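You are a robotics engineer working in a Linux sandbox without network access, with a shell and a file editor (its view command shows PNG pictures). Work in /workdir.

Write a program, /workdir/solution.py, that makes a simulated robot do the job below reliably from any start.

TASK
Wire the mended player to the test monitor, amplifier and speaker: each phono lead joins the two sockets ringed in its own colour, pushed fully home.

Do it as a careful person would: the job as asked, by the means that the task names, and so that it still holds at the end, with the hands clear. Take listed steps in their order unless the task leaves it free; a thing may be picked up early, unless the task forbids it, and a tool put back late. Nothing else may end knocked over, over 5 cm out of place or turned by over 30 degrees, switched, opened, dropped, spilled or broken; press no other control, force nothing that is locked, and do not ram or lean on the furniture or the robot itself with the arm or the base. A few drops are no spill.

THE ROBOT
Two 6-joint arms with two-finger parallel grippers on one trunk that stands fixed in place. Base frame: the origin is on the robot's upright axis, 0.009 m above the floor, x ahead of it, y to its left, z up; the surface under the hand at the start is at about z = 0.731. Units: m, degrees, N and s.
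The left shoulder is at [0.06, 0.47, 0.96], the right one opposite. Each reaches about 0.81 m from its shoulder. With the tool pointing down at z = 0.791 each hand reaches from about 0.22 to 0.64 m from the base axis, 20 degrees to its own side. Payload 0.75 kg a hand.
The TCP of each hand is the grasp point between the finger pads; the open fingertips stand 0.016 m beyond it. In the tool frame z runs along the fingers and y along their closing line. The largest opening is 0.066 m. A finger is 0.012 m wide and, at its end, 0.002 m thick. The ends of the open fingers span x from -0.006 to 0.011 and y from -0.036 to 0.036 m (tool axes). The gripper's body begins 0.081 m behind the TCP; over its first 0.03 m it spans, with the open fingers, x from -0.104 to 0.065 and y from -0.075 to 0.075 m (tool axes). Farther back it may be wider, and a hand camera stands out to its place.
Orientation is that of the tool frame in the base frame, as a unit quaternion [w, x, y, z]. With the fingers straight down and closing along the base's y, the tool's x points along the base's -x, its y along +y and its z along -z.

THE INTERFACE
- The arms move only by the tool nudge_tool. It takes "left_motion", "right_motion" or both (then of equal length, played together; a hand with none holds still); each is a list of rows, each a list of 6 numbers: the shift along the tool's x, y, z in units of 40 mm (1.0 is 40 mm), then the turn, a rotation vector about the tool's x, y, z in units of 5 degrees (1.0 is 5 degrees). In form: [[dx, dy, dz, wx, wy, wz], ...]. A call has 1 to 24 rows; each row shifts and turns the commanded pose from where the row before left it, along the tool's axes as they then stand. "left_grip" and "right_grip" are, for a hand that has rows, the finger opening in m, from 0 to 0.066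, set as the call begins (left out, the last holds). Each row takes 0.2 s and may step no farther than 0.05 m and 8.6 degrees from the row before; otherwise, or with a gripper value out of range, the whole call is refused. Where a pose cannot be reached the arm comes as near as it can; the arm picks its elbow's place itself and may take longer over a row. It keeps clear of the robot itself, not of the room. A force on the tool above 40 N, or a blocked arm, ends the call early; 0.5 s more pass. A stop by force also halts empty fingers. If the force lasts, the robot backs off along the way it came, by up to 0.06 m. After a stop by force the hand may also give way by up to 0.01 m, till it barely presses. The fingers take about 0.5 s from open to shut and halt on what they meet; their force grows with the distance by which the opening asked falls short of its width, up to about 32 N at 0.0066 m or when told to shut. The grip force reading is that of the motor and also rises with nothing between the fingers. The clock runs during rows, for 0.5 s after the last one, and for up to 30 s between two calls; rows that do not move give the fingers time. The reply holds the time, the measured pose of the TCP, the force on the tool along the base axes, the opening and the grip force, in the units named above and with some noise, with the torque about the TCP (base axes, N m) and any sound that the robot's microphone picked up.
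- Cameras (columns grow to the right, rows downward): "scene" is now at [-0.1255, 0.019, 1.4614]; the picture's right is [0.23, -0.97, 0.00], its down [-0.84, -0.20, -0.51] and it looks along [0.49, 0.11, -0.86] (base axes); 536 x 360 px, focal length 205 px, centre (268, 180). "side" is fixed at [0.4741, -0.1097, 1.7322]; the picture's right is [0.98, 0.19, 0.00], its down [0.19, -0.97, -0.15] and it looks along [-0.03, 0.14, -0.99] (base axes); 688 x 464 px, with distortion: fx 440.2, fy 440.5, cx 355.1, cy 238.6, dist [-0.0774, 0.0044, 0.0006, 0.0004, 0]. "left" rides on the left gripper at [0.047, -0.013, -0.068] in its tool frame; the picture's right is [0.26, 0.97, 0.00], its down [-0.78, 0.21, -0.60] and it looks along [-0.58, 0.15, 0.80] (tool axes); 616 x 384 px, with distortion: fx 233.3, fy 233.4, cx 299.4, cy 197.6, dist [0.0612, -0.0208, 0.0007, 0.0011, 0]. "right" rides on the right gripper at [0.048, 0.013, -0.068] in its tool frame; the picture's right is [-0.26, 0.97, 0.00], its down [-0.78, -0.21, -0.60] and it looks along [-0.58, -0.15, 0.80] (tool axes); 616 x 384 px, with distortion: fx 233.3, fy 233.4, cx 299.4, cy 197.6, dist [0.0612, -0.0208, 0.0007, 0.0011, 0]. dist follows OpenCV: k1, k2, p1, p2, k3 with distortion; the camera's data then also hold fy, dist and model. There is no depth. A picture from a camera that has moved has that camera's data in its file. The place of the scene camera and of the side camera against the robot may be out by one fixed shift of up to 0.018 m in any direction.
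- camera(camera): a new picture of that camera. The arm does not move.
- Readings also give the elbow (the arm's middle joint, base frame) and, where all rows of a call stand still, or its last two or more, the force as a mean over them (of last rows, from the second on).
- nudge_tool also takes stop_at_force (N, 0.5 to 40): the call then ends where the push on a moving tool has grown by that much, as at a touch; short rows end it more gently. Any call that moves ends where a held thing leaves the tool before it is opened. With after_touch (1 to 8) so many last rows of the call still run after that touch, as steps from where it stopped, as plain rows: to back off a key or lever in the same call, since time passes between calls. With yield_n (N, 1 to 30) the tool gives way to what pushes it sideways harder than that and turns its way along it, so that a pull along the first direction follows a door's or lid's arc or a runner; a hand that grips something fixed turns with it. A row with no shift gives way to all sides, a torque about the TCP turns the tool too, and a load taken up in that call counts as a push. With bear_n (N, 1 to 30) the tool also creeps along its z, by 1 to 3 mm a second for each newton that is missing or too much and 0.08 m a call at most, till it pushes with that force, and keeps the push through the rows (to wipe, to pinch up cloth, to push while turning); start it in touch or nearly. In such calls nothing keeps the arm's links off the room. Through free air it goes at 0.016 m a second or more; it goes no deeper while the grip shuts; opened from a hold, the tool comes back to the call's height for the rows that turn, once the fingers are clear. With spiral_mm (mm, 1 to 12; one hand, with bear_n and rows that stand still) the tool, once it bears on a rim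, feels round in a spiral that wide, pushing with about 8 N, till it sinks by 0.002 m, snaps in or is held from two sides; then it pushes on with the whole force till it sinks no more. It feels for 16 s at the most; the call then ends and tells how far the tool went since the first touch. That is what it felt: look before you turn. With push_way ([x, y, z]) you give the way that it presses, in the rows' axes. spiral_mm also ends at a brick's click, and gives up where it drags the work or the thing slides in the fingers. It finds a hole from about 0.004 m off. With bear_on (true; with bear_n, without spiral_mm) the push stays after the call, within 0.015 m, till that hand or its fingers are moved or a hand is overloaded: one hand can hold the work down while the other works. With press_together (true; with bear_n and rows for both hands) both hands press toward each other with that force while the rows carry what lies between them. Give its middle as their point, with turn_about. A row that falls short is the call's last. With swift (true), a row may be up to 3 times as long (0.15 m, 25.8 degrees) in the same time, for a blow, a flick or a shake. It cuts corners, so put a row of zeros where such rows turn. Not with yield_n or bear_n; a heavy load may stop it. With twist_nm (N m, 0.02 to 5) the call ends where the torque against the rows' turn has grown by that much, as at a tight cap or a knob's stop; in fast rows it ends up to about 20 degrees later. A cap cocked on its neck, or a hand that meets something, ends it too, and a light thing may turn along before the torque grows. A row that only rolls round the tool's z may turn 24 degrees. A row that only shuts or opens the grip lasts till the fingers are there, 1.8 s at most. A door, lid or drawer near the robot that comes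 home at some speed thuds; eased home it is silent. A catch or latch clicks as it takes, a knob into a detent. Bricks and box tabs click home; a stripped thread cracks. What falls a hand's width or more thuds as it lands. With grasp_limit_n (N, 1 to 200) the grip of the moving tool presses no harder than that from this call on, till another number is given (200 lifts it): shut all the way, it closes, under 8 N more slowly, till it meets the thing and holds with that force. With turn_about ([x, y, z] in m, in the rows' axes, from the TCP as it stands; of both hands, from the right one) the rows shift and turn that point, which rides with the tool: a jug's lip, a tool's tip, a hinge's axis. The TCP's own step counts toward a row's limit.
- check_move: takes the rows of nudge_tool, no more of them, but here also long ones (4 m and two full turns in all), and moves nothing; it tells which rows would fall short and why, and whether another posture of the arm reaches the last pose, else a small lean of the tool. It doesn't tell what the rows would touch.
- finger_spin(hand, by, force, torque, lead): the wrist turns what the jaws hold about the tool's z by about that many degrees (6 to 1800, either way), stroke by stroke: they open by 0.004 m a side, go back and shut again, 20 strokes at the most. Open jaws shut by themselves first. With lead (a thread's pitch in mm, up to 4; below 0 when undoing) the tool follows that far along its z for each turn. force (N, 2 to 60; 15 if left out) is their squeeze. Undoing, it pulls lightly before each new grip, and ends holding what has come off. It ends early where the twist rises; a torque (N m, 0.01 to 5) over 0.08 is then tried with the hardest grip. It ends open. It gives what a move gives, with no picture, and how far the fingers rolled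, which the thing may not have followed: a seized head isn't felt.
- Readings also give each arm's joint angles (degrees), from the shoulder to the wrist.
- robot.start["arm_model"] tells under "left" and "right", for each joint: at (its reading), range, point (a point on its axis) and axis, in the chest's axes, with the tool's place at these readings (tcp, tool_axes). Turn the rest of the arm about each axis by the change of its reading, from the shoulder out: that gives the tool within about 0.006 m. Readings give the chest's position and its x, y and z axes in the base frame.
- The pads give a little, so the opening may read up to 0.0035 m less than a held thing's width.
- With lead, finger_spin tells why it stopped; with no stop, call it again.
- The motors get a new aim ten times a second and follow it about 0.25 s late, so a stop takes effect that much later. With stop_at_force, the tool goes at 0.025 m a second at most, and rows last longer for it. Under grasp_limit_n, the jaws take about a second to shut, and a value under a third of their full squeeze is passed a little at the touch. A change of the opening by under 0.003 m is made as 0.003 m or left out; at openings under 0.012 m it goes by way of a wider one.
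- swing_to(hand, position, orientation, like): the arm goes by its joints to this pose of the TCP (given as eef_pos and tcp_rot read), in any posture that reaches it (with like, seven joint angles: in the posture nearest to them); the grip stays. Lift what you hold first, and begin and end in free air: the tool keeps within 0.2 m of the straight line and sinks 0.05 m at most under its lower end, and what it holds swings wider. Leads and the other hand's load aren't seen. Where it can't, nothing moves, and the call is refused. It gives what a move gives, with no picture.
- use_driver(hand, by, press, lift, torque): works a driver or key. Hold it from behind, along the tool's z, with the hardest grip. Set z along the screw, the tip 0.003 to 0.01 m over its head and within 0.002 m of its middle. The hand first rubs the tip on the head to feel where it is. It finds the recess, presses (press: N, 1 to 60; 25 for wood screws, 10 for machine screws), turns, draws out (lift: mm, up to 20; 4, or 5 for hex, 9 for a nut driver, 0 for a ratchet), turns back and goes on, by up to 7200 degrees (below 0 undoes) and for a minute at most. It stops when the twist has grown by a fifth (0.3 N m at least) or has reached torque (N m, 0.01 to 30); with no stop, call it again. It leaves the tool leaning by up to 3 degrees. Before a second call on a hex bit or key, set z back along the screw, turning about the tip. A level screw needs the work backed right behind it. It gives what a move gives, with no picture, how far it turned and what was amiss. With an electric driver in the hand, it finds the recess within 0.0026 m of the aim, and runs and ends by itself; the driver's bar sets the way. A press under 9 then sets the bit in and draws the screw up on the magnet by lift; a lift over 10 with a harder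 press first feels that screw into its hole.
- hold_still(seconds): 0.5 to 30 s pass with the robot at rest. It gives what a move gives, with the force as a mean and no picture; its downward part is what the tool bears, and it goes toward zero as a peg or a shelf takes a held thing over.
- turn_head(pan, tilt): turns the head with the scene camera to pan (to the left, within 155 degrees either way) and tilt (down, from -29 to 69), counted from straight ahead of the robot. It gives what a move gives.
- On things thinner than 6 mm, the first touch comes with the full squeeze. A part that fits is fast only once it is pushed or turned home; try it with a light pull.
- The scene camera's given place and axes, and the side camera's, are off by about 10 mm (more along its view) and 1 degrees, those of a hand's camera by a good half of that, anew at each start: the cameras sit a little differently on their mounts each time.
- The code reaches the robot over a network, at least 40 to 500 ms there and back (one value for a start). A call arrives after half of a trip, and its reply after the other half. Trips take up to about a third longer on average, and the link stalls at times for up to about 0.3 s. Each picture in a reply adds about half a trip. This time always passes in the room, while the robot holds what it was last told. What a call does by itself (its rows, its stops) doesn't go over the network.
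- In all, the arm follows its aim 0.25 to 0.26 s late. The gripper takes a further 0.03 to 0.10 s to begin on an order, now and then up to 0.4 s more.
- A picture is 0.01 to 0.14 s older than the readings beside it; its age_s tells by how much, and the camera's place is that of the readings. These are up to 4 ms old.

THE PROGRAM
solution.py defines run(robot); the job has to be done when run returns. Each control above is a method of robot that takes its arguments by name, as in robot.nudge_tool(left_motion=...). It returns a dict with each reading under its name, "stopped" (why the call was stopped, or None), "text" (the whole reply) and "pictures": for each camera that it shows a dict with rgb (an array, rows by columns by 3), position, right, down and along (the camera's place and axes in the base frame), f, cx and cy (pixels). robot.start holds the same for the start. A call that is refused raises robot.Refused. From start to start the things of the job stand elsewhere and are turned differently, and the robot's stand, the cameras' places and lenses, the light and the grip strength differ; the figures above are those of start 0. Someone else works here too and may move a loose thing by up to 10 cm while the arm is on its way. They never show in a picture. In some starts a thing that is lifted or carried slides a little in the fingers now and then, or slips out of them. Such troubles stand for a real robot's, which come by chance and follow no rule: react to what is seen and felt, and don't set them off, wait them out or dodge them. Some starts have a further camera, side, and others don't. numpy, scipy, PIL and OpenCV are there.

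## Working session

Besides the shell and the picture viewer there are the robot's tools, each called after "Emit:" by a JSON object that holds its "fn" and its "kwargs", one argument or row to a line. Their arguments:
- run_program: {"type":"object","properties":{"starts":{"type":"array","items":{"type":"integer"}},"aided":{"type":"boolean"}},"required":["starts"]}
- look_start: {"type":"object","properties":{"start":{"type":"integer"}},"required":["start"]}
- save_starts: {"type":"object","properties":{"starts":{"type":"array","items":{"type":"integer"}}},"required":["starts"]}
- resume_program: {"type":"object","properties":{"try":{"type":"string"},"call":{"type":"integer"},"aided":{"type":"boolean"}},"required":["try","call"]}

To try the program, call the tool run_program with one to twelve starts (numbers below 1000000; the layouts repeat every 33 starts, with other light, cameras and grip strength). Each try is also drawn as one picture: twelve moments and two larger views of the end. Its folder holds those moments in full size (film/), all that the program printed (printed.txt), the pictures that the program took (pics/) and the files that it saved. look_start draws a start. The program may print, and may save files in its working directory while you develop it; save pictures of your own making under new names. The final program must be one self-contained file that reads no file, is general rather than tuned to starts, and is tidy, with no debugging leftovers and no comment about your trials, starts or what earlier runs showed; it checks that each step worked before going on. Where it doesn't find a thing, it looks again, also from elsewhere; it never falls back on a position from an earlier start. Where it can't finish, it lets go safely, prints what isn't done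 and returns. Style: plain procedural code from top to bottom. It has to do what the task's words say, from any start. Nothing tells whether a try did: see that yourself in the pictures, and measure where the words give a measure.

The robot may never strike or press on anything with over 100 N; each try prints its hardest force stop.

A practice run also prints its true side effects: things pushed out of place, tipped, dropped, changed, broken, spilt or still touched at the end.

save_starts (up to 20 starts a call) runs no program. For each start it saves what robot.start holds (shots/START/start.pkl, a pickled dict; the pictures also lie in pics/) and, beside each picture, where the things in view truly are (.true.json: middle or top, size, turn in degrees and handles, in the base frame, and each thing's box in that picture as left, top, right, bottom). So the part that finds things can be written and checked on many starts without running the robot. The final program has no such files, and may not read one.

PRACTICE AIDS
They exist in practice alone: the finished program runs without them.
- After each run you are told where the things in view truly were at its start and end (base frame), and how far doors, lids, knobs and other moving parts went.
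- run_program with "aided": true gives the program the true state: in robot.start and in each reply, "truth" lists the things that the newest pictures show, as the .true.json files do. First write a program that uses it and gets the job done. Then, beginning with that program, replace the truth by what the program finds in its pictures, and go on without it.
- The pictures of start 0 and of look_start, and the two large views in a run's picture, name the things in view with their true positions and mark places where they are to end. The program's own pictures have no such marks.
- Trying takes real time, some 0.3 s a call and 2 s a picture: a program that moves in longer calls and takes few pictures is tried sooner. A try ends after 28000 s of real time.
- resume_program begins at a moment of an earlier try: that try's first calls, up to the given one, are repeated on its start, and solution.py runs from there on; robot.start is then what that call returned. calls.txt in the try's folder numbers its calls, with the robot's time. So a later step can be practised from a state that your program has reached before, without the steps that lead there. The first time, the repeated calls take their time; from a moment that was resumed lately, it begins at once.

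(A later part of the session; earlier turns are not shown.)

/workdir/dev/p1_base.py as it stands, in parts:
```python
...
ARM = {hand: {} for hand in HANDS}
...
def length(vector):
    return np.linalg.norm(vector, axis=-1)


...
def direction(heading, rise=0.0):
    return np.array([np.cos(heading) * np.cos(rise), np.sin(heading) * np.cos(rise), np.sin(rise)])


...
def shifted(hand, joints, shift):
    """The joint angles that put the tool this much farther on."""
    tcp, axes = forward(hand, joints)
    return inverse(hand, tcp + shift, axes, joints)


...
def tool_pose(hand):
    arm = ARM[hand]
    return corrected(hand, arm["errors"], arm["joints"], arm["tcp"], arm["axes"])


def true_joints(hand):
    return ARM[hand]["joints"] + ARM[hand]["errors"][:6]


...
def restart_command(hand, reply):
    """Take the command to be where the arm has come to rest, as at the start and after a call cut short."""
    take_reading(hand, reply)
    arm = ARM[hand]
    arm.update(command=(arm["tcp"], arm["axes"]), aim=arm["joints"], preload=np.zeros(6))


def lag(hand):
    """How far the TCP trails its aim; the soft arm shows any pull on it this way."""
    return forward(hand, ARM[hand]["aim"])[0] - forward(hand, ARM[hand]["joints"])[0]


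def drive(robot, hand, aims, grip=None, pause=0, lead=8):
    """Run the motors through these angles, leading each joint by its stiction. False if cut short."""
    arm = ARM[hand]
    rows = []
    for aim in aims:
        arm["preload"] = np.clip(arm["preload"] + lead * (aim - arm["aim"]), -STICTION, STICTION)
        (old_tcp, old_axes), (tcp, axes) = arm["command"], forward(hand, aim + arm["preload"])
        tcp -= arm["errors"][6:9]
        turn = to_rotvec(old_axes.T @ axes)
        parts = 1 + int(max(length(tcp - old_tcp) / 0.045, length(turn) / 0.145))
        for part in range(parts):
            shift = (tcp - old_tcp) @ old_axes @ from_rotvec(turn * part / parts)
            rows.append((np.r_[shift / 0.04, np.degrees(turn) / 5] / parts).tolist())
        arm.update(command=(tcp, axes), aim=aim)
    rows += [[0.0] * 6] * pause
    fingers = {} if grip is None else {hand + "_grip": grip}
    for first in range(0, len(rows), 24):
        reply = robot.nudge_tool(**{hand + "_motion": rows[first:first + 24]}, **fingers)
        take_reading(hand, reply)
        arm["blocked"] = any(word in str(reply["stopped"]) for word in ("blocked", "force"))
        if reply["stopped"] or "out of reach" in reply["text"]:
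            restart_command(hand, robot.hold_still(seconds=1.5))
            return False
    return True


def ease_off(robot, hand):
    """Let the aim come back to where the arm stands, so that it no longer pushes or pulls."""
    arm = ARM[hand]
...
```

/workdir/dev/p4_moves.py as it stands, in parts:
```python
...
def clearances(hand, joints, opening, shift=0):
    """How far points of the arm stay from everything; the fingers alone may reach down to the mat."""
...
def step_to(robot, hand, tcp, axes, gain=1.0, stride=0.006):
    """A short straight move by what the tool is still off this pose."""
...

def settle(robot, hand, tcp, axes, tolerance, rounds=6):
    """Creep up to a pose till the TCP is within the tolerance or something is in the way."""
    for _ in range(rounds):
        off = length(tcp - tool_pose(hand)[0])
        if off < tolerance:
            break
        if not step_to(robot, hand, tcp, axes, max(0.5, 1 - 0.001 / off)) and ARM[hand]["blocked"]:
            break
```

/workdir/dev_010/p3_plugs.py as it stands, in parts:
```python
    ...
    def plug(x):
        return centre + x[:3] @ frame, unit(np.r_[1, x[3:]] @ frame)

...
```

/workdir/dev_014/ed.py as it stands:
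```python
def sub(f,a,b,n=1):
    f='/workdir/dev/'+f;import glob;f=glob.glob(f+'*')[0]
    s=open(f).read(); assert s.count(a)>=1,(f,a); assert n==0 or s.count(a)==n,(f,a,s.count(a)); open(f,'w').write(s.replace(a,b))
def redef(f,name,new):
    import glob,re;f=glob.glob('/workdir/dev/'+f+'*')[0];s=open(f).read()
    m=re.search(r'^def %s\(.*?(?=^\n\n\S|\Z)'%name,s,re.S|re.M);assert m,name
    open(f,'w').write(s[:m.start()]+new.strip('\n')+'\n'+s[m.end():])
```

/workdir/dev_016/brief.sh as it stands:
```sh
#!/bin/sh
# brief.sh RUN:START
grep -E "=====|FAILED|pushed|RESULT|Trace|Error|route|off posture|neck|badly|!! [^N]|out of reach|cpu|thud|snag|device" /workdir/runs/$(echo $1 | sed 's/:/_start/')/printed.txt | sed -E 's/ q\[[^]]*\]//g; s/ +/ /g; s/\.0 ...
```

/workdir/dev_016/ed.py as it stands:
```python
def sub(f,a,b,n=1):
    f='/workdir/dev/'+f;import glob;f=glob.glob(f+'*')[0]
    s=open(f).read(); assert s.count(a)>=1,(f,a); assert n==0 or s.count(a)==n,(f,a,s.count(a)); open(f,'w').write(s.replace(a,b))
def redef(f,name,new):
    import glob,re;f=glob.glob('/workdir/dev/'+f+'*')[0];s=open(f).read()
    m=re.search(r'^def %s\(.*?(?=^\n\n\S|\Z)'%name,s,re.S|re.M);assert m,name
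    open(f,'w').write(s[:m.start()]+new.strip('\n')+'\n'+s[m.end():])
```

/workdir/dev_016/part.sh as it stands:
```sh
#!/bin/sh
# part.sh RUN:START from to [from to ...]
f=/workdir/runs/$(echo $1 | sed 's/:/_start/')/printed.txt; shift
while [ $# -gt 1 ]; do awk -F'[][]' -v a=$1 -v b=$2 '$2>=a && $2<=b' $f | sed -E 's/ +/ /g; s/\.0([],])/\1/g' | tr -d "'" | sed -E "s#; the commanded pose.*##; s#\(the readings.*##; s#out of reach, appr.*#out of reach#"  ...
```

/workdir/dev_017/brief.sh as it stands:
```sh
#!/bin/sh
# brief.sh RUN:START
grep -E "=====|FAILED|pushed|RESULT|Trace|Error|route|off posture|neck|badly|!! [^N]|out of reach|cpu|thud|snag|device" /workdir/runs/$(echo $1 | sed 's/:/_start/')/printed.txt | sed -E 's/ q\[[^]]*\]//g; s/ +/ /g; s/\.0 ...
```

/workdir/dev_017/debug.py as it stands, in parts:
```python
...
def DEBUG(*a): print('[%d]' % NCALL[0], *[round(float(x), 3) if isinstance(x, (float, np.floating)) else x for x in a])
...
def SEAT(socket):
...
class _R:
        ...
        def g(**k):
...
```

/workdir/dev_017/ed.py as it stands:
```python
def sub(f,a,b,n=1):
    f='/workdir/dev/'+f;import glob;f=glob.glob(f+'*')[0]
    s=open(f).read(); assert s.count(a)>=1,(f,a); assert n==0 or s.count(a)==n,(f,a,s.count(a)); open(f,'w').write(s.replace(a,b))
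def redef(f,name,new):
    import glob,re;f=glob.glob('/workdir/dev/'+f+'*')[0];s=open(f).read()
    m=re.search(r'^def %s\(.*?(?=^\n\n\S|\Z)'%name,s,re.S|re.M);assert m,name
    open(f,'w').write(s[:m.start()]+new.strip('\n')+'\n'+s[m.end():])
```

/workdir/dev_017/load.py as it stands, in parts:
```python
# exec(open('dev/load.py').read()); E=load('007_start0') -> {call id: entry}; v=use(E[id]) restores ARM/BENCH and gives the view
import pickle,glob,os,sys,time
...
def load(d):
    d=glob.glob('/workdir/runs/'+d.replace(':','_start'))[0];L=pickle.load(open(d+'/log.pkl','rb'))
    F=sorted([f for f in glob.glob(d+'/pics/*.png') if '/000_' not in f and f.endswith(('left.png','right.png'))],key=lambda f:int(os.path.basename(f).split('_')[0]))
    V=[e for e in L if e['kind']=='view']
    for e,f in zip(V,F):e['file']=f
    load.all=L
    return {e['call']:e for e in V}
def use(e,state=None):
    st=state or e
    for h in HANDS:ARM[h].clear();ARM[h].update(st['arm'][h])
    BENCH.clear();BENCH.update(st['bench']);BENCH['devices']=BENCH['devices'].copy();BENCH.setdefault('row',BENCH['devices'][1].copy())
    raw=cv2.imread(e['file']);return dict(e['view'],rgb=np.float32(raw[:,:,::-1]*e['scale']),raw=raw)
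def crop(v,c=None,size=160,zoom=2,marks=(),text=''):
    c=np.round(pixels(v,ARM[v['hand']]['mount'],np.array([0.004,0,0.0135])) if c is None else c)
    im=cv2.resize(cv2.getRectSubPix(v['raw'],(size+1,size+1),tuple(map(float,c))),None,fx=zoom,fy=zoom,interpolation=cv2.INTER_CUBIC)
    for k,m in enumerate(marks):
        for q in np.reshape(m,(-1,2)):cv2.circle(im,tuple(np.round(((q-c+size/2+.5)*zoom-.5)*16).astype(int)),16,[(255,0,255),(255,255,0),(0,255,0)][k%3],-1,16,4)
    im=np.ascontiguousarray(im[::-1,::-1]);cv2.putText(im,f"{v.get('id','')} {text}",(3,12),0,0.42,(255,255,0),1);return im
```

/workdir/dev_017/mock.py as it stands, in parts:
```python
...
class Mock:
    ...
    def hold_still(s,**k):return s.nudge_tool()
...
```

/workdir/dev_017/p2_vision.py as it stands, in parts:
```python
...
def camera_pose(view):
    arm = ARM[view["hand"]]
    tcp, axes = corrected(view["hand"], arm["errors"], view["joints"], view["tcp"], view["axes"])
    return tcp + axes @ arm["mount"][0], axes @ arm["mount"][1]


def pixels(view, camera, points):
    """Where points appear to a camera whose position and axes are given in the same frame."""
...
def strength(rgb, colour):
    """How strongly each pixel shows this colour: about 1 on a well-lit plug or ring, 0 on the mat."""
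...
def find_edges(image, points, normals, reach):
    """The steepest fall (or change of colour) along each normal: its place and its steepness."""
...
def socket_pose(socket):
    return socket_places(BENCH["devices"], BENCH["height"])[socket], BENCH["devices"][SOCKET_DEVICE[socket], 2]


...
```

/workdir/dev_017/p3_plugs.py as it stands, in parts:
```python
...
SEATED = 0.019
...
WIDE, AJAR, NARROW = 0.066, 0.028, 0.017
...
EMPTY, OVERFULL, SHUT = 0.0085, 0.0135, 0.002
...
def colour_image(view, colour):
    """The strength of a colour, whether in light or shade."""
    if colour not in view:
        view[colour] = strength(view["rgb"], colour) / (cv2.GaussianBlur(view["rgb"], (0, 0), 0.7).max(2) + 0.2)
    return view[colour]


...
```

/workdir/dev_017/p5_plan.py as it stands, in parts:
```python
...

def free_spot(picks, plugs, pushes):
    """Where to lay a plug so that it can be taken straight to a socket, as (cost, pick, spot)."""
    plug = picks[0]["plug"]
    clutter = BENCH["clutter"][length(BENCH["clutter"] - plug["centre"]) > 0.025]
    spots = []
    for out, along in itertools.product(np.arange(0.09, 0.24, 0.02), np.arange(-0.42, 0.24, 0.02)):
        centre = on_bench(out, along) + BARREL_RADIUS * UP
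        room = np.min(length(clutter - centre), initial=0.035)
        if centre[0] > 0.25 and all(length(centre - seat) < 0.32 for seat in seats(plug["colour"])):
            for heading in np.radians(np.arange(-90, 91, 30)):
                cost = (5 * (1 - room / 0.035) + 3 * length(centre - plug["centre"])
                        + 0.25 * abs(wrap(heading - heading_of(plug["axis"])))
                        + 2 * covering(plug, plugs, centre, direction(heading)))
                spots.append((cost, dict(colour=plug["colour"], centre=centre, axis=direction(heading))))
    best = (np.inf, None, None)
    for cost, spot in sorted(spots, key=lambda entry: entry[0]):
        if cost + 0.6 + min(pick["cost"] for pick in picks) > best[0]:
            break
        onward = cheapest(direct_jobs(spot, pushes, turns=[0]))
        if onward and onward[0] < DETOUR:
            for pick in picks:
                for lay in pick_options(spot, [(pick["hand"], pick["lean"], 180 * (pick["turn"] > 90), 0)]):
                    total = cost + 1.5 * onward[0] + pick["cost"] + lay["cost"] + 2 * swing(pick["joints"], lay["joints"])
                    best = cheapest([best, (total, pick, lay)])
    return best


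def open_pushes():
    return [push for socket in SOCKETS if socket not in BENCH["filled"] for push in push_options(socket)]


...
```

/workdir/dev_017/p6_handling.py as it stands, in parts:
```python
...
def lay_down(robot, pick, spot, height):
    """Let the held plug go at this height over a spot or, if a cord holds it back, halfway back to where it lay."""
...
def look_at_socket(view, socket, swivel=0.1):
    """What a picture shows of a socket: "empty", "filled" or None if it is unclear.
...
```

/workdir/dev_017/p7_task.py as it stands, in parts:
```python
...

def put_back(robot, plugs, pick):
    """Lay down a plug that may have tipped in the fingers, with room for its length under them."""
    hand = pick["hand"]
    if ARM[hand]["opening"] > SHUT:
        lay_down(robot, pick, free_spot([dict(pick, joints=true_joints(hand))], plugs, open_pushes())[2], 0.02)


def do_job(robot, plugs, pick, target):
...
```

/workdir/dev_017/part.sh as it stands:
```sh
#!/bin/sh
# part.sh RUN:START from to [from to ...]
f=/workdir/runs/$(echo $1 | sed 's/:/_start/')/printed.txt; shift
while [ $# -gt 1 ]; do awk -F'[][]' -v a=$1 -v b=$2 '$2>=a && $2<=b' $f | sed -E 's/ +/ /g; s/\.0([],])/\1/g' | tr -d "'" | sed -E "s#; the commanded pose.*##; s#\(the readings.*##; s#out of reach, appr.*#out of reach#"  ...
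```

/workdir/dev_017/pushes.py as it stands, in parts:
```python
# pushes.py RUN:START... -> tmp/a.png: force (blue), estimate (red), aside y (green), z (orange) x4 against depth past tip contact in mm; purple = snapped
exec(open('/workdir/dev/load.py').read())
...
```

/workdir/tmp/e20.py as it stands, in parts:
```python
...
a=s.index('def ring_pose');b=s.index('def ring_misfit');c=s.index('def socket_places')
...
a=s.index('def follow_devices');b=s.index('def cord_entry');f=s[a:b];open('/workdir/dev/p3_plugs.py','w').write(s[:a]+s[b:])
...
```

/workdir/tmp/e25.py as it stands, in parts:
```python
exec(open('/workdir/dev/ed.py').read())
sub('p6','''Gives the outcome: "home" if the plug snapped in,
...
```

```bash
cd /workdir && python3 - <<'E'
exec(open('/workdir/dev/ed.py').read())
redef('p4','settle','''def settle(robot, hand, tcp, axes, tolerance, rounds=6):
    """Creep up to a pose till the TCP is within the tolerance or something is in the way."""
    first_lag = lag(hand)
    for _ in range(rounds):
        off = length(tcp - tool_pose(hand)[0])
        if off < tolerance or length(lag(hand) - first_lag) > 0.013:
            if off > tolerance: DEBUG(" settle held back", (lag(hand) - first_lag) * 1000, off * 1000)
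            break
        if not step_to(robot, hand, tcp, axes, max(0.5, 1 - 0.001 / off)) and ARM[hand]["blocked"]:
            break
''')
sub('p4','''        return False
    return ARM[hand]["opening"] > WIDE - 0.003''','''        return False
    # In free air a large lag can only mean that the command has been lost track of.
    if length(lag(hand)) > 0.013 and clearances(hand, true_joints(hand), WIDE).min() > 0.03:
        restart_command(hand, robot.hold_still(seconds=1))
        DEBUG(" resync")
    return ARM[hand]["opening"] > WIDE - 0.003''')
sub('p5','def free_spot(picks, plugs, pushes):','def free_spot(picks, plugs, pushes, berth=0.0):')
sub('p5','''3 * length(centre - plug["centre"])
''','''3 * length(centre - plug["centre"]) + 50 * max(berth - out, 0)
''')
redef('p7','put_back','''def put_back(robot, plugs, pick):
    """Lay down a plug that may have tipped in the fingers, well away from devices that may have shifted."""
    hand = pick["hand"]
    if ARM[hand]["opening"] > SHUT:
        spot = free_spot([dict(pick, joints=true_joints(hand))], plugs, open_pushes(), berth=0.16)[2]
        lay_down(robot, pick, spot, 0.02)
''')
E
sed -i 's/|snag|device/|snag|device|resync|held back/' dev/brief.sh; sh dev/part.sh 017:29 599 642 | cut -c1-150; sh dev/part.sh 017:35 600 630 | cut -c1-150;  python3 tmp/t42.py 017:54 126 156 yellow monitor | cut -c1-150 | head -30
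```

```text
[599] scan 3 of 3 w(423,147,-98) y(293,75,-102) w(414,-4,106)
[599] ===== left 35/0/0 c0.0 q[-28 40 100 -55 41 114] (white, [423, 147], -98) -> left 35/None/0 c0.6 q[-50 50 72 41 41 -76] 2
[602] look 1 [ 0.3 -0.3 -0. ] 6.171 [-0.5 0.1 -0.2] 1.0 1.0 0.284 0.028
[606] look 0 [0.1 1.2 1.3] 7.424 [-0. 0. 0.6] 0.969 0.953 0.076 0.017
[608] at 0.013 [ 0.8 -0.3 0.5] [ 0.6 -0.4 2.7]
[610] at 0 [-0.8 0.7 -0.2] [ 2.3 -0.3 3.5]
[611] look 0 [-0. -0.1 -0.1] 7.277 [-0.5 0.1 -0.2] 0.933 0.947 0.115 0.017
[611] at 0 [-1. 0.6 -0.1] [ 2.3 -0.3 3.5]
[612] shut 11.1 [-1. 1.2 4.3]
[614] held [-0.2 -0. -0.1] [ 0.3 -0.2 0.4] 0.9 0.197 1
[632] ring [ 0.5 -0. 0.1] 48 3
[635] held [-1.3 -0. -0.5] [-3.6 -0.5 -5.8] 0.55 0.067 7
[638] held [-1.4 -0.1 -0.6] [-3.9 -0.4 -6.2] 0.55 0.113 7
[641] held [-1.5 -0.1 -0.5] [-3.9 -0.4 -6.3] 0.55 0.052 7
[641] FAILED push
[600] shut 11.0 [-6.3 3.2 3.1]
[602] held [ 0.1 0.3 -0.3] [-0.6 -0.3 -1.4] 0.773 0.73 7
[620] ring [ 0.6 -1. 0.3] 14 1
[622] ring [ 0.8 -0.8 0.3] 12 1
[626] device 1 [ 2.8 -2.3 2.5] 1
[626] ring [0. 0. 0.] 0 2
[629] ring [0. 0. 0.] 0 1
[629] FAILED push
127 view [([298.0, -101.0, 756.0], 23.0, 90), ([446.0, 207.0, 845.0], 80.0, 92), ([578.0, 214.0, 846.0], -92.0, 0)]
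130 view [([299.0, -100.0, 756.0], -162.0, 90), ([454.0, 206.0, 787.0], 79.0, 92), ([578.0, 214.0, 846.0], -92.0, 0)]
133 view [([299.0, -100.0, 756.0], -163.0, 90), ([456.0, 183.0, 785.0], 85.0, 91), ([578.0, 214.0, 846.0], -92.0, 0)]
137 -18.4 [ 0.   0.3 -0.6] 0 [ 1.9 -3.6 -1. ] 10.9
138 -16.1 [-0.  -0.4 -0.3] 0 [-3.5  3.8  3.2] 10.9
139 -13.6 [ 0.   1.8 -0.5] 0 [-3.7  4.   1.5] 10.9
140 -13.3 [ 0.   0.9 -1.2] 1 [-7.2  4.6  2.9] 10.9
141 -12.8 [-0.  -0.2 -0.5] 2 [-4.4  3.3  1.9] 10.9
142 -12.5 [-0.  -0.3 -0.7] 3 [-8.   2.1  3.8] 10.9
143 -12.5 [-0.  -0.3 -0.7] 4 [-7.7  3.6  0.8] 10.9
144 -11.4 [-0.  -0.2  0.2] 5 [-2.  -5.3 -0.5] 10.9
145 -9.5 [-0.  -0.4 -0. ] 5 [-4.8 -1.4 -3.4] 10.9
146 -9.5 [-0.  -0.3 -0.1] 6 [-3.2 -3.7 -0.3] 10.9
147 -9.4 [-0.  -0.1 -0.2] 8 [-7.3 -0.8 -1.8] 10.9
148 -9.1 [-0.  -0.1 -0.8] 9 [-6.4 -3.1 -1.6] 10.9
149 -8.8 [-0.  -0.3 -1. ] 10 [-11.3   0.5  -2.8] 10.9
150 -8.2 [ 0.  0. -1.] 11 [-8.  -4.  -1.6] 10.9
151 -7.8 [ 0.   0.1 -0.3] 12 [-8.9 -3.9 -5.6] 10.9
152 -7.7 [0.  0.4 0.2] 13 [-8.9 -3.7 -1.4] 10.9
153 -7.6 [0.  0.6 0.2] 14 [-10.7  -1.3  -6.3] 10.9
156 view [([299.0, -100.0, 756.0], -163.0, 90), ([452.0, 183.0, 783.0], 100.0, 87), ([578.0, 214.0, 846.0], -92.0, 0)]
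```

```bash
cd /workdir && rm -f tmp/a.png; cat > tmp/t93.py <<'E'
exec(open('dev/load.py').read())
T=[]
for r,ids in (('017:29',[635]),('017:35',[620,626]),('017:17',[1109]),('017:41',[1139]),('017:44',[1148])):
    E=load(r)
    for i in ids:
        v=use(E[i]);im=np.ascontiguousarray(v['raw'][::-1,::-1]);cv2.putText(im,f'{r} {i}',(3,14),0,0.5,(255,255,0),1);T.append(im)
cv2.imwrite('tmp/a.png',np.vstack([np.hstack(T[i:i+2]) for i in (0,2,4)]))
E
python3 tmp/t93.py
```

```text
(no output)
```

View /workdir/tmp/a.png

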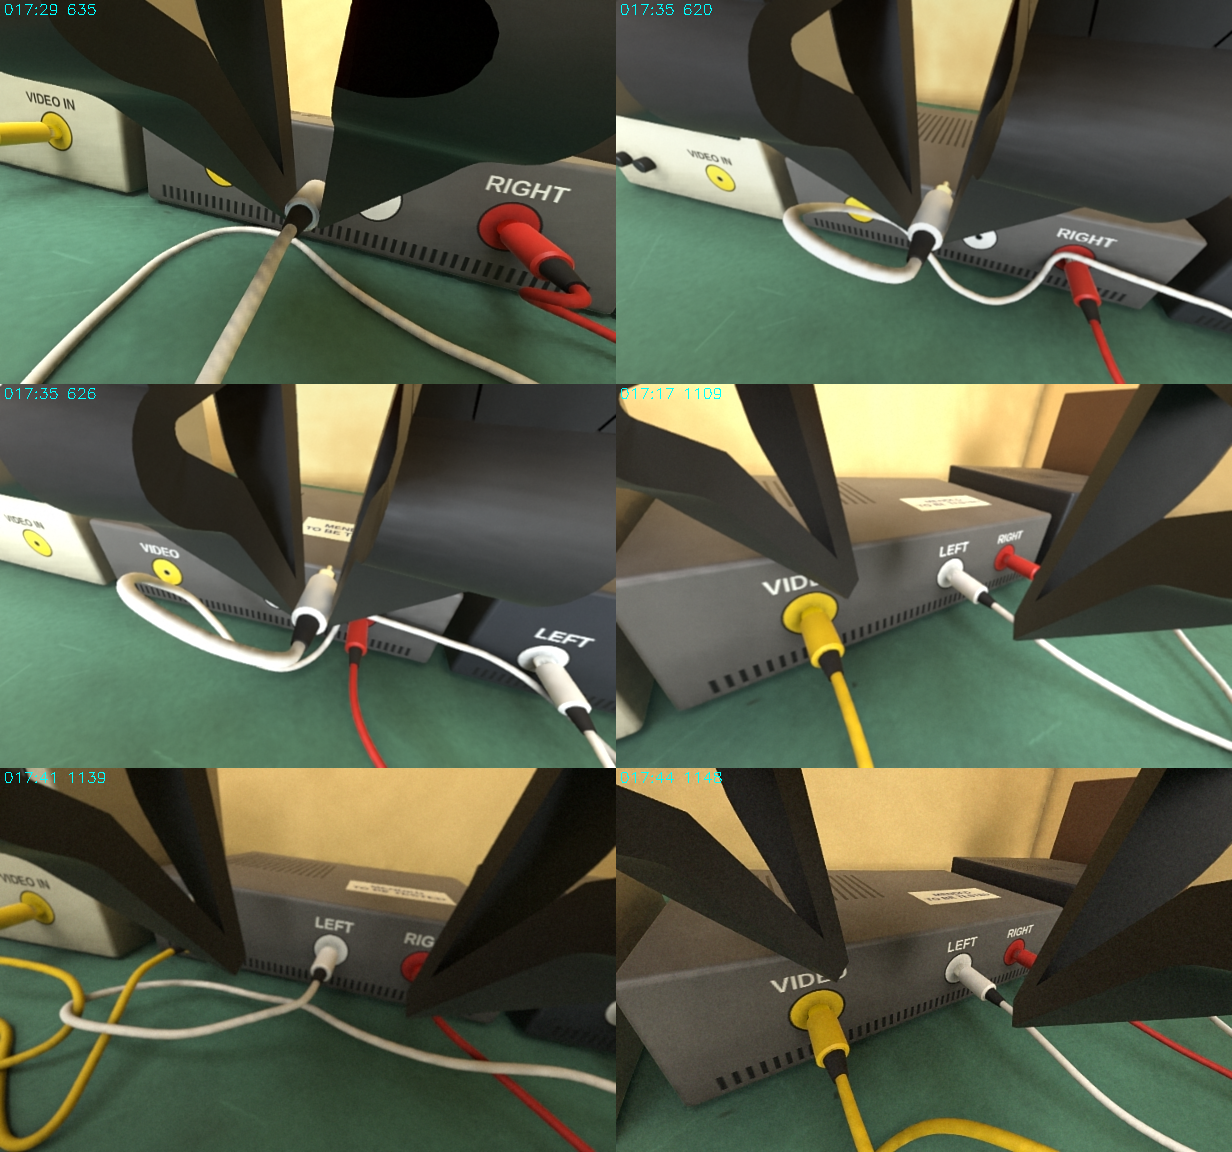

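```bash
cd /workdir && cat dev/p3_plugs.py
```

```text
# --------------------------------------------------------------- the plugs

# A plug is given by the centre of its coloured barrel and the axis along which its pin points.
BARREL_RADIUS, BARREL_HALF, NECK_RADIUS, PIN_TIP = 0.0062, 0.012, 0.0043, 0.030
CHAMFER = 0.0006
# How far the middle of the barrel stands from the ring when the plug is home.
SEATED = 0.019
# Finger openings for looking round, for seeing or letting go of a plug, and for going down beside one.
WIDE, AJAR, NARROW = 0.066, 0.028, 0.017
# The least and the most that the opening reads on a barrel, and the most with nothing at all in the fingers.
EMPTY, OVERFULL, SHUT = 0.0085, 0.0135, 0.002
FINGERTIP = np.array([0.004, 0, 0.016])
MAT_CORNER, MAT_STEP = np.array([0.1, -0.6]), 0.002


def finger_points(opening):
    """Corners of the two fingers in the tool frame."""
    corners = np.array([[-0.001, 0, 0.016], [0.009, 0, 0.016], [-0.001, 0.002, 0.016], [0.009, 0.002, 0.016],
                        [-0.013, 0.004, -0.015], [-0.002, 0.003, -0.015], [0.016, 0.016, -0.015],
                        [-0.025, 0.006, -0.05], [-0.025, 0.025, -0.05], [-0.013, 0.006, -0.05], [0.028, 0.03, -0.05]])
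    return (corners + [0, opening / 2, 0]) * np.array([[[1, 1, 1]], [[1, -1, 1]]])


def visible(view):
    """1 where the hand's own fingers hide nothing. The far one can't hide a plug that they hold."""
    if "visible" not in view:
        mount = ARM[view["hand"]]["mount"]
        mask = np.zeros(view["rgb"].shape[:2], np.uint8)
        mask[3:-3, 3:-3] = 1
        for finger, side in zip(pixels(view, mount, finger_points(view["opening"])), (1, -1)):
            if view["opening"] > 0.016 or side * mount[0][1] > 0.004:
                cv2.fillConvexPoly(mask, cv2.convexHull(np.int32(finger.round())), 0)
        view["visible"] = mask
    return view["visible"]


def colour_image(view, colour):
    """The strength of a colour, whether in light or shade."""
    if colour not in view:
        view[colour] = strength(view["rgb"], colour) / (cv2.GaussianBlur(view["rgb"], (0, 0), 0.7).max(2) + 0.2)
    return view[colour]


def barrel_outline(eye, centre, axis):
    """Points round the barrel's colour as seen from the eye, and the outline's direction there."""
    ahead = (eye - centre) @ axis
    outward = eye - centre - ahead * axis
    frame = np.array([unit(outward), np.cross(axis, unit(outward)), axis])
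    limb = np.arccos(min(BARREL_RADIUS / length(outward), 0.9))
    points, ways = [], []
    for end in (1, -1):
        for run in np.linspace(-0.8, 0.8, 9):
            points.append([BARREL_RADIUS * np.cos(limb), end * BARREL_RADIUS * np.sin(limb), run * BARREL_HALF])
            ways.append([0, 0, -end])
        radius, inset = (NECK_RADIUS, 0) if end * ahead > BARREL_HALF else (BARREL_RADIUS, CHAMFER)
        for angle in limb * np.linspace(-0.7, 0.7, 7):
            points.append([radius * np.cos(angle), radius * np.sin(angle), end * (BARREL_HALF - inset)])
            ways.append([-end * np.sin(angle), end * np.cos(angle), 0])
    return centre + points @ frame, ways @ frame


def fit_plug(shots, plug, spread, reaches=(0.003, 0.002, 0.001)):
    """A plug fitted to its barrel's edges in (view, camera) pairs, with the share of the edges that fit.

    The spread tells how far it may shift ahead, to the left and up, how far it may swing to the left
    and up, and how much its halo may change: the pixels by which its colour bleeds outward."""
    frame = plug_frame(plug["axis"])

    def pose(x):
        return plug["centre"] + x[:3] @ frame, unit(np.r_[1, x[3:5]] @ frame)

    def misfit(x):
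        return plug["halo"] + x[5] + np.concatenate([
            ((pixels(view, camera, barrel_outline(camera[0], *pose(x))[0]) - found) * normals).sum(1)[usable]
            for (view, camera), (found, normals, usable) in zip(shots, edges)])

    x = np.zeros(6)
    for reach in reaches:
        edges, in_sight = [], 0
        for view, camera in shots:
            points, ways = barrel_outline(camera[0], *pose(x))
            outline = pixels(view, camera, points)
            normals = unit(pixels(view, camera, points + 1e-4 * ways) - outline)[:, ::-1] * [1, -1]
            clear = sample(visible(view), outline + np.multiply.outer([0, 2], normals)).min(0) > 0
            found, steepness = find_edges(colour_image(view, plug["colour"]).clip(-0.1, 0.3), outline, normals,
                                          max(round(reach * view["lens"][0, 0] / length(plug["centre"] - camera[0])), 3))
            edges.append((find_edges(view["rgb"], found, normals, 2)[0], normals, clear & (steepness > 0.05)))
            in_sight += max(clear.sum(), 20)
        x = least_squares(lambda x: np.r_[misfit(x), 0.5 * x / spread], x,
                          loss="soft_l1", f_scale=0.5, x_scale="jac", max_nfev=8).x
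    return dict(plug, centre=pose(x)[0], axis=pose(x)[1], halo=plug["halo"] + x[5],
                share=np.sum(abs(misfit(x)) < 0.9) / in_sight * (abs(plug["halo"] + x[5]) < 1.3))


def plug_frame(axis):
    """Rows: ahead, left and up for a plug with this axis."""
    left = unit(np.cross(UP, axis))
    return np.array([axis, left, np.cross(axis, left)])


def gap_to_devices(points):
    """Level distance from the devices, which count as reaching back without end."""
    gaps = []
    for (x, y, yaw), width in zip(BENCH["devices"], DEVICE_WIDTH):
        local = (points - [x, y, 0]) @ about("z", yaw)
        gaps.append(np.hypot(np.maximum(-local[..., 0], 0), np.maximum(abs(local[..., 1]) - width / 2 - 0.02, 0)))
    return np.min(gaps, 0)


def mat_grid(height):
    """Points over the free part of the bench, at this height above it."""
    x, y = MAT_CORNER[:, None, None] + MAT_STEP * np.mgrid[:280, :600]
    return np.stack([x, y, 0 * x + BENCH["table"] + height], -1)


def thin_image(view, colour, size=41):
    """The strength of a colour in things that are less than so many pixels wide."""
    return cv2.morphologyEx(colour_image(view, colour).clip(0), cv2.MORPH_TOPHAT, np.ones((size, size)))


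def seats(colour):
    """The middles of the plugs of this colour that are in their sockets."""
    poses = [socket_pose(socket) for socket in BENCH["filled"] if SOCKET_COLOUR[socket] == colour]
    return [place - SEATED * direction(yaw) for place, yaw in poses]


def behind_seated(eye, colour, point):
    """Whether a plug of this colour that is in its socket lies on the line of sight to the point."""
    return any(length(np.cross(seat - eye, unit(point - eye))) < 0.013 for seat in seats(colour))


def probe(image, view, plug, offsets):
    """An image's values at points ahead of, left of and above the middle of a lying plug."""
    points = plug["centre"] + np.array(offsets) @ plug_frame(plug["axis"])
    return sample(image, pixels(view, camera_pose(view), points)[None])[0]


def tail_score(view, plug):
    """How well a black sleeve and a cord show behind the barrel; next to nothing if there is no sleeve."""
    light = probe(view["rgb"], view, plug, [[0.007, 0, 0], [-0.007, 0, 0], [-0.016, 0, 0.002], [-0.019, 0, 0.002]])
    barrel, sleeve = light.max(1).clip(0.01, 1).reshape(2, 2).sum(1)
    cord = probe(colour_image(view, plug["colour"]), view, plug,
                 list(itertools.product((-0.034, -0.04), np.linspace(-0.006, 0.006, 7), [-0.001])))
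    return max(0.75 - sleeve / barrel, 0.01) * (0.2 + 5 * cord.reshape(2, -1).max(1).clip(0, 0.2).mean())


def colour_of(view, plug):
    """The colour of a barrel, if it has one. Glare makes any of them look a little white."""
    tints = [probe(colour_image(view, colour), view, plug, [[0.007, 0, 0], [-0.007, 0, 0]]).mean()
             - 0.2 * (colour == "white") for colour in COLOURS]
    return COLOURS[np.argmax(tints)] if max(tints) > 0.03 else None


def on_mat(view, plug):
    """Whether the green mat shows on at least one side of a barrel."""
    red, green, _ = probe(view["rgb"], view, plug, np.outer([-0.013, -0.01, 0.01, 0.013], [0, 1, 0])).T
    return any(green > 1.1 * red)


def crowding(view, plug):
    """From 0 to 1: how much of the leads lies where the fingers would go round a plug."""
    leads = np.float32(np.max([thin_image(view, colour) for colour in COLOURS], 0) > 0.1) * visible(view)
    sides = list(itertools.product(np.linspace(-0.012, 0.009, 8), (-0.015, -0.012, 0.012, 0.015), [-0.002]))
    return min(6 * probe(leads, view, plug, sides).mean(), 1)


def find_plugs(view, colours):
    """The plugs of these colours that lie on the bench in this picture."""
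    camera, grid = camera_pose(view), mat_grid(BARREL_RADIUS)
    spots = pixels(view, camera, grid)
    in_sight = sample(visible(view), spots) * (gap_to_devices(grid) > 0.004) * (unit(camera[0] - grid)[..., 2] > 0.4)
    frames = np.array([plug_frame(direction(heading)) for heading in np.radians(np.arange(0, 360, 6))])
    cross = np.array([[0.007, 0, 0], [-0.007, 0, 0], [0, 0.01, 0], [0, -0.01, 0]])
    sleeve = np.array([[-0.016, 0, 0.002], [-0.019, 0, 0.002]])
    plugs = []
    for colour in colours:
        thick = cv2.erode(sample(thin_image(view, colour), spots) * in_sight, np.ones((3, 3)))
        thick = cv2.GaussianBlur(thick.clip(0, 0.4), (0, 0), 2.5)
        for spot in grid[(thick > 0.05) & (thick == cv2.dilate(thick, np.ones((7, 7))))]:
            tints = sample(colour_image(view, colour), pixels(view, camera, spot + cross @ frames))
            light = sample(view["rgb"], pixels(view, camera, spot + sleeve @ frames)).max(2)
            scores = tints.clip(0, 0.3) @ [1, 1, -1, -1] - light.clip(0, 1).sum(1)
            plug = fit_plug([(view, camera)], dict(colour=colour, centre=spot, axis=frames[scores.argmax(), 0], halo=0),
                            [0.01, 0.01, 0.0002, 0.5, 0.005, 0.03])
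            plug = max(plug, dict(plug, axis=-plug["axis"]), key=lambda plug: tail_score(view, plug))
            if (plug["share"] > 0.6 and tail_score(view, plug) > 0.02 and on_mat(view, plug)
                    and colour_of(view, plug) == colour and not behind_seated(camera[0], colour, plug["centre"])
                    and probe(visible(view), view, plug, [*cross[:2], sleeve[0]]).all()):
                doubt = length(plug["centre"] - camera[0]) - 0.3 * (plug["share"] + tail_score(view, plug))
                plugs.append(dict(plug, doubt=doubt, crowded=crowding(view, plug), awkward=False))
    return plugs


def fit_in_space(shots, colour, centre):
    """A plug near this point that may lie any way, fitted in several pictures."""
    guesses = [dict(colour=colour, centre=centre, axis=direction(*angles), halo=0)
               for angles in itertools.product(np.arange(0, 3, 0.52), (-0.8, 0, 0.8))]
    spread = [0.005, 0.005, 0.005, 0.4, 0.4, 0.2]
    plug = max((fit_plug(shots, guess, spread, (0.005, 0.003, 0.002, 0.001)) for guess in guesses),
               key=lambda fit: fit["share"] * (fit["centre"][2] > BENCH["table"] + 0.002))
    return max(plug, dict(plug, axis=-plug["axis"]), key=lambda end: sum(tail_score(view, end) for view, _ in shots))


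def barrel_votes(view, colour, points):
    """1 for the points where a picture shows something of this colour that is as thick as a barrel."""
    camera, votes = camera_pose(view), []
    inside = cv2.distanceTransform(np.uint8(thin_image(view, colour) > 0.06), cv2.DIST_L2, 3)
    for layer in points:
        spots = pixels(view, camera, layer)
        radius = (sample(inside, spots) - 1) * length(layer - camera[0]) / view["lens"][0, 0]
        votes.append(np.interp(radius, [0.002, 0.005, 0.009, 0.012], [-0.2, 1, 1, 0]) * sample(visible(view), spots))
    return np.float16(votes)


def search_space(views, colour, known, least_tail):
    """A plug that is propped up or partly hidden, found where many views agree on it, as a list of one or none."""
    points = mat_grid(0)[::2, ::2] + np.arange(BARREL_RADIUS, 0.07, 0.004)[:, None, None, None] * UP
    votes = [barrel_votes(view, colour, points) for view in views]
    total = np.float32(sum(votes)) * (gap_to_devices(points[0]) > 0.006)
    taken = [socket_pose(socket)[0] - [back, aside, 0] for socket in SOCKETS if SOCKET_COLOUR[socket] == colour
             for back in (0, SEATED) for aside in (-0.01, 0.01)]
    taken += [plug["centre"] for plug in known if plug["colour"] == colour]
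    for _ in range(4):
        for place in taken:
            total *= length(points - place) > 0.02
        best = np.unravel_index(total.argmax(), total.shape)
        if total[best] < 1.1:
            break
        shots = sorted(((view, camera_pose(view)) for view, vote in zip(views, votes) if vote[best] > 0),
                       key=lambda shot: length(shot[1][0] - points[best]))[:3]
        plug = fit_in_space(shots, colour, points[best])
        DEBUG(" search", colour, plug["centre"] * 1000, plug["axis"], total.max(), plug["share"], [round(float(tail_score(view, plug)), 2) for view, _ in shots])
        if (plug["share"] > 0.5 and all(length(plug["centre"] - place) > 0.012 for place in taken)
                and any(on_mat(view, plug) and colour_of(view, plug) == colour for view, _ in shots)
                and np.mean([tail_score(view, plug) for view, _ in shots]) > least_tail):
            plug["centre"][2] = max(plug["centre"][2], BENCH["table"] + BARREL_RADIUS)
            return [dict(plug, doubt=1, crowded=crowding(shots[0][0], plug), awkward=True)]
        taken.append(points[best])
    return []


def fit_socket(shots, socket, place, swivel=0.001):
    """Fit a ring to what shows of its outline past the fingers and a plug, in (view, plug) pairs.

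    Gives the number of edge points that fit in the worst view, the ring's place, and the socket's
    heading, which may have changed by about the swivel."""
    yaw = socket_pose(socket)[1]
    frame = plug_frame(direction(yaw))
    turn = np.linspace(0, 2 * np.pi, 48, endpoint=False)
    circle = np.c_[0 * turn, np.cos(turn), np.sin(turn)] @ frame
    cameras, masks = [camera_pose(view) for view, _ in shots], []
    for (view, (centre, axis)), camera in zip(shots, cameras):
        body = np.vstack([centre + run * axis + radius * circle for run, radius in (
            (-0.04, 0.003), (-BARREL_HALF, BARREL_RADIUS), (BARREL_HALF, BARREL_RADIUS), (PIN_TIP, 0.002))])
        mask = np.ones(view["rgb"].shape[:2], np.uint8)
        for shape in (pixels(view, camera, body), *pixels(view, ARM[view["hand"]]["mount"], finger_points(view["opening"]))):
            cv2.fillConvexPoly(mask, cv2.convexHull(np.int32(shape.round())), 0)
        masks.append(cv2.erode(mask, np.ones((5, 5))))

    def outline(x, view, camera, more=0.0):
        return pixels(view, camera, place + x[:3] @ frame + (RING_RADIUS + x[3] + more) * circle @ about("z", -x[4]))

    def misfits(x):
        return [((outline(x, view, camera) - found) * normals).sum(1)[usable]
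                for (view, _), camera, (found, normals, usable) in zip(shots, cameras, edges)]

    x = np.zeros(5)
    for reach in (6, 4, 3):
        edges = []
        for (view, _), camera, mask in zip(shots, cameras, masks):
            points = outline(x, view, camera)
            normals = unit(outline(x, view, camera, 0.001) - points)
            found, steepness = find_edges(colour_image(view, SOCKET_COLOUR[socket]).clip(-0.1, 0.4), points, normals, reach)
            edges.append((find_edges(strength(view["rgb"], SOCKET_COLOUR[socket]), found, normals, 2)[0], normals,
                          (sample(mask, np.array([points, found])).min(0) > 0) & (steepness > 0.04)))
        x = least_squares(lambda x: np.concatenate(misfits(x) + [x / [0.004, 0.004, 0.002, 0.0003, swivel]]),
                          x, loss="soft_l1", f_scale=0.4, x_scale="jac", max_nfev=10).x
    return min(np.sum(abs(misfit) < 0.7) for misfit in misfits(x)), place + x[:3] @ frame, yaw + x[4]


# ------------------------------------------------------ the bench from above

def top_view(views):
    """Several pictures blended into one of the mat, with a pixel for each point of its grid."""
    grid = mat_grid(0.003)
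    total, weights = 0 * grid, 1e-6
    for view in views:
        camera = camera_pose(view)
        spots, steepness = pixels(view, camera, grid), unit(camera[0] - grid)[..., 2]
        weight = (sample(visible(view), spots) * (steepness > 0.3) * steepness ** 4)[..., None]
        total, weights = total + weight * sample(view["rgb"], spots), weights + weight
    return dict(rgb=np.float32(total / weights))


def sample_top(image, points):
    return sample(image, (points[..., 1::-1] - MAT_CORNER[::-1]) / MAT_STEP)


def cord_entry(top, plug):
    """Follow a plug's cord. Gives the place where it runs under a device, or None, and the free length."""
    image = thin_image(top, plug["colour"], 9).clip(0, 0.3)
    point, heading = plug["centre"] - 0.03 * plug["axis"], heading_of(-plug["axis"])
    turns, unseen = np.radians(np.arange(-30, 31, 5)), 0
    for run in np.arange(0.03, 0.3, 0.005):
        if gap_to_devices(point) < 0.001:
            return point, run
        ahead = point + np.outer([0.004, 0.008, 0.012], [1, 0, 0]) @ about("z", -heading - turns)
        scores = sample_top(image, ahead).mean(1) * (1 - 0.3 * turns ** 2)
        unseen = 0 if scores.max() > 0.04 else unseen + 1
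        if unseen > 3:
            break
        heading += 0 if unseen else turns[scores.argmax()]
        point = point + 0.005 * direction(heading)
    return None, 0.4
```

```bash
cd /workdir && sed -n 1,110p dev/p2_vision.py; cat > tmp/t94.py <<'E'
exec(open('dev/load.py').read())
T=[]
for r,i in (('017:29',635),('017:17',1109),('017:41',1139),('017:44',1148)):
    E=load(r);v=use(E[i]);cam=camera_pose(v);p,yaw=socket_pose(2)
    c=None if i==635 else pixels(v,cam,p-SEATED*direction(yaw))
    a=crop(v,c,100,3,text=r)
    ci=colour_image(v,'white');v2=dict(v,raw=cv2.applyColorMap(np.uint8(((ci+0.2)/0.8).clip(0,1)*255),cv2.COLORMAP_JET))
    T.append(np.vstack([a,crop(v2,c,100,3)]))
cv2.imwrite('tmp/a.png',np.hstack(T))
E
rm -f tmp/a.png; python3 tmp/t94.py
```

```text
# ---------------------------------------------------------------- pictures

# The bench from left to right: each device's place along the row, its width and its height.
DEVICE_NAMES = ("monitor", "player", "amplifier", "speaker")
DEVICE_PLACE = np.array([0.235, 0.0, -0.255, -0.450])
DEVICE_WIDTH = np.array([0.170, 0.260, 0.220, 0.130])
DEVICE_HEIGHT = np.array([0.193, 0.069, 0.087, 0.203])
COLOURS = ("yellow", "white", "red", "blue")
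# The sockets: colour, device and distance to the left of the middle of its front.
SOCKETS = range(8)
SOCKET_COLOUR = ("yellow", "yellow", "white", "red", "white", "red", "blue", "blue")
SOCKET_DEVICE = np.array([0, 1, 1, 1, 2, 2, 2, 3])
SOCKET_OFFSET = np.array([-0.035, 0.075, -0.015, -0.075, 0.070, 0.010, -0.070, 0.010])
SOCKET_HEIGHT, RING_RADIUS = 0.037, 0.0115
BENCH = {}


def take_picture(robot, hand):
    """A hand camera's picture, scaled to the brightness of the mat, with the arm's readings."""
    arm = ARM[hand]
    picture = robot.camera(camera=hand)["pictures"][hand]
    rgb = picture["rgb"].astype(np.float32)
    red, green, blue = cv2.split(rgb)
    mat = (green > 1.15 * red) & (green > 0.95 * blue) & (green > 45)
    axes = picture_axes(picture) @ arm["given_mount"][1].T
    return dict(hand=hand, joints=arm["joints"], opening=arm["opening"], axes=axes,
                tcp=picture["position"] - axes @ arm["given_mount"][0],
                rgb=rgb / np.median(green[mat] if mat.mean() > 0.02 else green),
                lens=np.array([[picture["f"], 0, picture["cx"]],
                               [0, picture.get("fy", picture["f"]), picture["cy"]], [0, 0, 1.0]]),
                distortion=np.array(picture.get("dist", np.zeros(5)), float))


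def picture_axes(picture):
    return from_rotvec(to_rotvec(np.c_[picture["right"], picture["down"], picture["along"]]))


def camera_pose(view):
    arm = ARM[view["hand"]]
    tcp, axes = corrected(view["hand"], arm["errors"], view["joints"], view["tcp"], view["axes"])
    return tcp + axes @ arm["mount"][0], axes @ arm["mount"][1]


def pixels(view, camera, points):
    """Where points appear to a camera whose position and axes are given in the same frame."""
    x, y, z = np.moveaxis((points - camera[0]) @ camera[1], -1, 0)
    x, y = x / np.maximum(z, 1e-3), y / np.maximum(z, 1e-3)
    k1, k2, p1, p2, k3 = view["distortion"]
    r2 = np.minimum(x * x + y * y, 3)
    gain = 1 + r2 * (k1 + r2 * (k2 + r2 * k3)) + np.clip(2 * p1 * y + 2 * p2 * x, -0.1, 0.1)
    return np.stack([x * gain + p2 * r2, y * gain + p1 * r2], -1) @ view["lens"][:2, :2] + view["lens"][:2, 2]


def rays(view, points):
    """Lines of sight through these pixels, in the camera's axes."""
    flat = cv2.undistortPointsIter(points[:, None], view["lens"], view["distortion"], None, None, (3, 20, 1e-6))
    return np.c_[flat[:, 0], np.ones(len(points))]


def sample(image, points):
    return cv2.remap(image, points.astype(np.float32), None, cv2.INTER_LINEAR, borderMode=cv2.BORDER_REPLICATE)


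def strength(rgb, colour):
    """How strongly each pixel shows this colour: about 1 on a well-lit plug or ring, 0 on the mat."""
    red, green, blue = cv2.split(cv2.GaussianBlur(rgb, (0, 0), 0.7))
    if colour == "yellow":
        return np.minimum(red, 1.15 * green) - 1.5 * blue
    if colour == "red":
        return red - 1.6 * np.maximum(green, blue)
    if colour == "blue":
        return 1.5 * (blue - 0.5 * red - 0.7 * green)
    grey = np.minimum(np.minimum(red, green), 1.25 * blue)
    return 0.6 * (grey - 2 * np.maximum(green - red, 0) - 0.7 * np.maximum(red - 1.35 * blue, 0)) - 0.15


def find_edges(image, points, normals, reach):
    """The steepest fall (or change of colour) along each normal: its place and its steepness."""
    steps = np.arange(-reach, reach + 0.01, 0.25)
    fall = -np.diff(sample(image, points[:, None] + normals[:, None] * steps[:, None]), axis=1)
    if fall.ndim == 3:
        fall = length(fall)
    near_peak = abs(np.arange(fall.shape[1]) - fall.argmax(1)[:, None]) < 10
    weights = np.maximum(fall - 0.4 * fall.max(1)[:, None], 1e-9) * near_peak
    return points + normals * (weights @ (steps[1:] - 0.125) / weights.sum(1))[:, None], 4 * fall.max(1)


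# ------------------------------------------- the cameras against the fingers

def finger_outline(opening):
    """Points on the fingertips' outline in the tool frame, and the outline's direction there."""
    edges = (([-0.001, 0, 0.016], [0.369, -0.103, 1], np.linspace(-0.035, -0.002, 14)),
             ([-0.001, 0, 0.016], [1, 0, 0], np.linspace(0.0015, 0.008, 8)),
             ([0.0086, 0.0018, 0.016], [0.21, 0.427, -1], np.linspace(0.002, 0.022, 12)))
    points = np.vstack([corner + np.outer(run, way) for corner, way, run in edges]) + [0, opening / 2, 0]
    ways = np.vstack([np.tile(way, (len(run), 1)) for _, way, run in edges])
    return np.vstack([points, points * [1, -1, 1]]), np.vstack([ways, ways * [-1, 1, -1]])


def fit_mount(hand, views):
    """Find where the camera really sits on the hand from the outline of the black fingers."""
    view, (position, axes) = views[0], ARM[hand]["given_mount"]
    image = cv2.GaussianBlur(np.mean([np.minimum(v["rgb"][..., 1], 1) for v in views], 0), (0, 0), 0.8)
    points, ways = finger_outline(view["opening"])

    def mount(change):
        return position + change[:3], from_rotvec(change[3:]) @ axes
```

View /workdir/tmp/a.png

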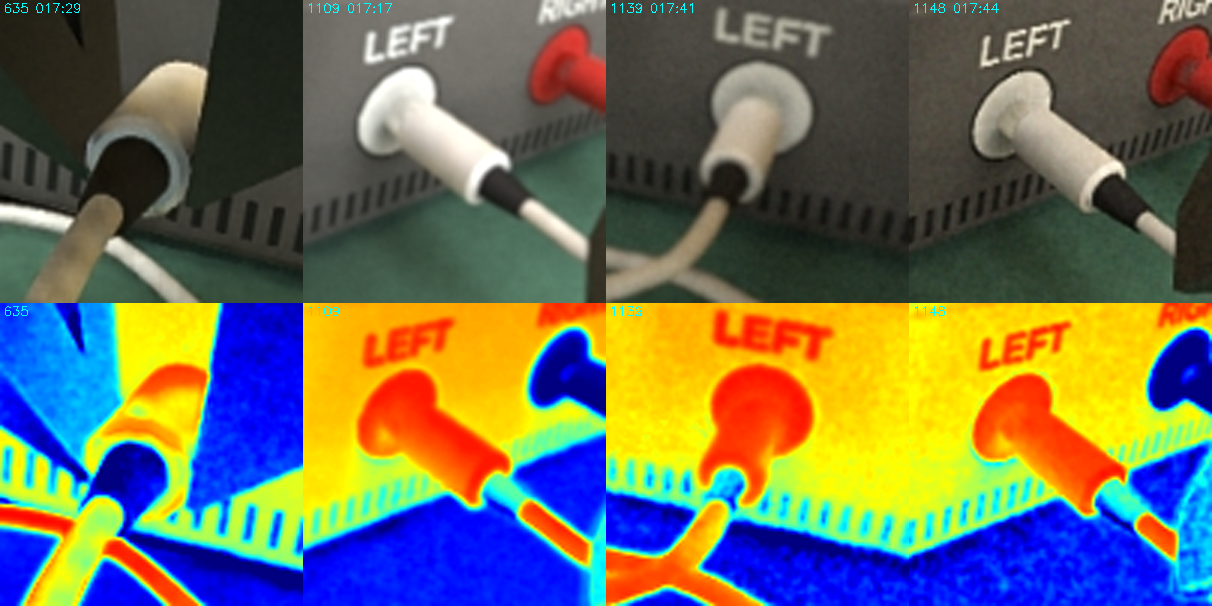

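```bash
cd /workdir && python3 - <<'E'
exec(open('/workdir/dev/ed.py').read())
sub('p3','''def barrel_outline(eye''','''def edge_image(view, colour):
    """An image that falls at the edge of a colour. White differs from a grey front in brightness alone."""
    if (colour, "edge") not in view:
        brightness = 0.3 * np.log(strength(view["rgb"], colour).clip(0.15) + 0.15) if colour == "white" else 0
        view[colour, "edge"] = colour_image(view, colour).clip(-0.1, 0.3) + brightness
    return view[colour, "edge"]


def barrel_outline(eye''')
sub('p3','find_edges(colour_image(view, plug["colour"]).clip(-0.1, 0.3), outline','find_edges(edge_image(view, plug["colour"]), outline')
E
cat > tmp/t95.py <<'E'
exec(open('dev/load.py').read())
import re
new=edge_image
def old(view,colour):return colour_image(view,colour).clip(-0.1,0.3)
R={2:[],4:[]}
for d in sorted(glob.glob('runs/017_start*')):
    E=load(d[5:])
    for l in open(d+'/printed.txt'):
        m=re.match(r'\[(\d+)\]  socket ([24]) .*TRUE \[ *([-0-9.]+)',l)
        if not m:continue
        i,s,t=int(m[1]),int(m[2]),float(m[3]);row=[]
        for f in (old,new):
            edge_image=f;v=use(E[i]);got=[]
            DEBUG=lambda *a:got.append(a);SEAT=lambda s:''
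            seen,p=look_at_socket(v,s);g=[a for a in got if a[0]==' socket'][-1]
            row+=[p*1000+t if seen else np.nan,g[7] if len(g)>6 else 0]
        R[s].append(row)
for s in R:
    A=np.array(R[s]);print(s,len(A),'unseen',np.isnan(A[:,[0,2]]).sum(0),'err',np.nanmean(A[:,[0,2]],0),np.nanstd(A[:,[0,2]],0),np.nanmax(abs(A[:,[0,2]]),0),'share',A[:,[1,3]].mean(0))
E
time python3 tmp/t95.py
```

```text
2 35 unseen [17  0] err [-1.42 -0.98] [1.06 1.11] [3.81 3.43] share [0.34 0.72]
4 25 unseen [1 0] err [-0.8  -1.14] [2.15 1.26] [7.49 4.4 ] share [0.7  0.71]
real	0m51.033s
user	0m49.829s
sys	0m0.479s
```

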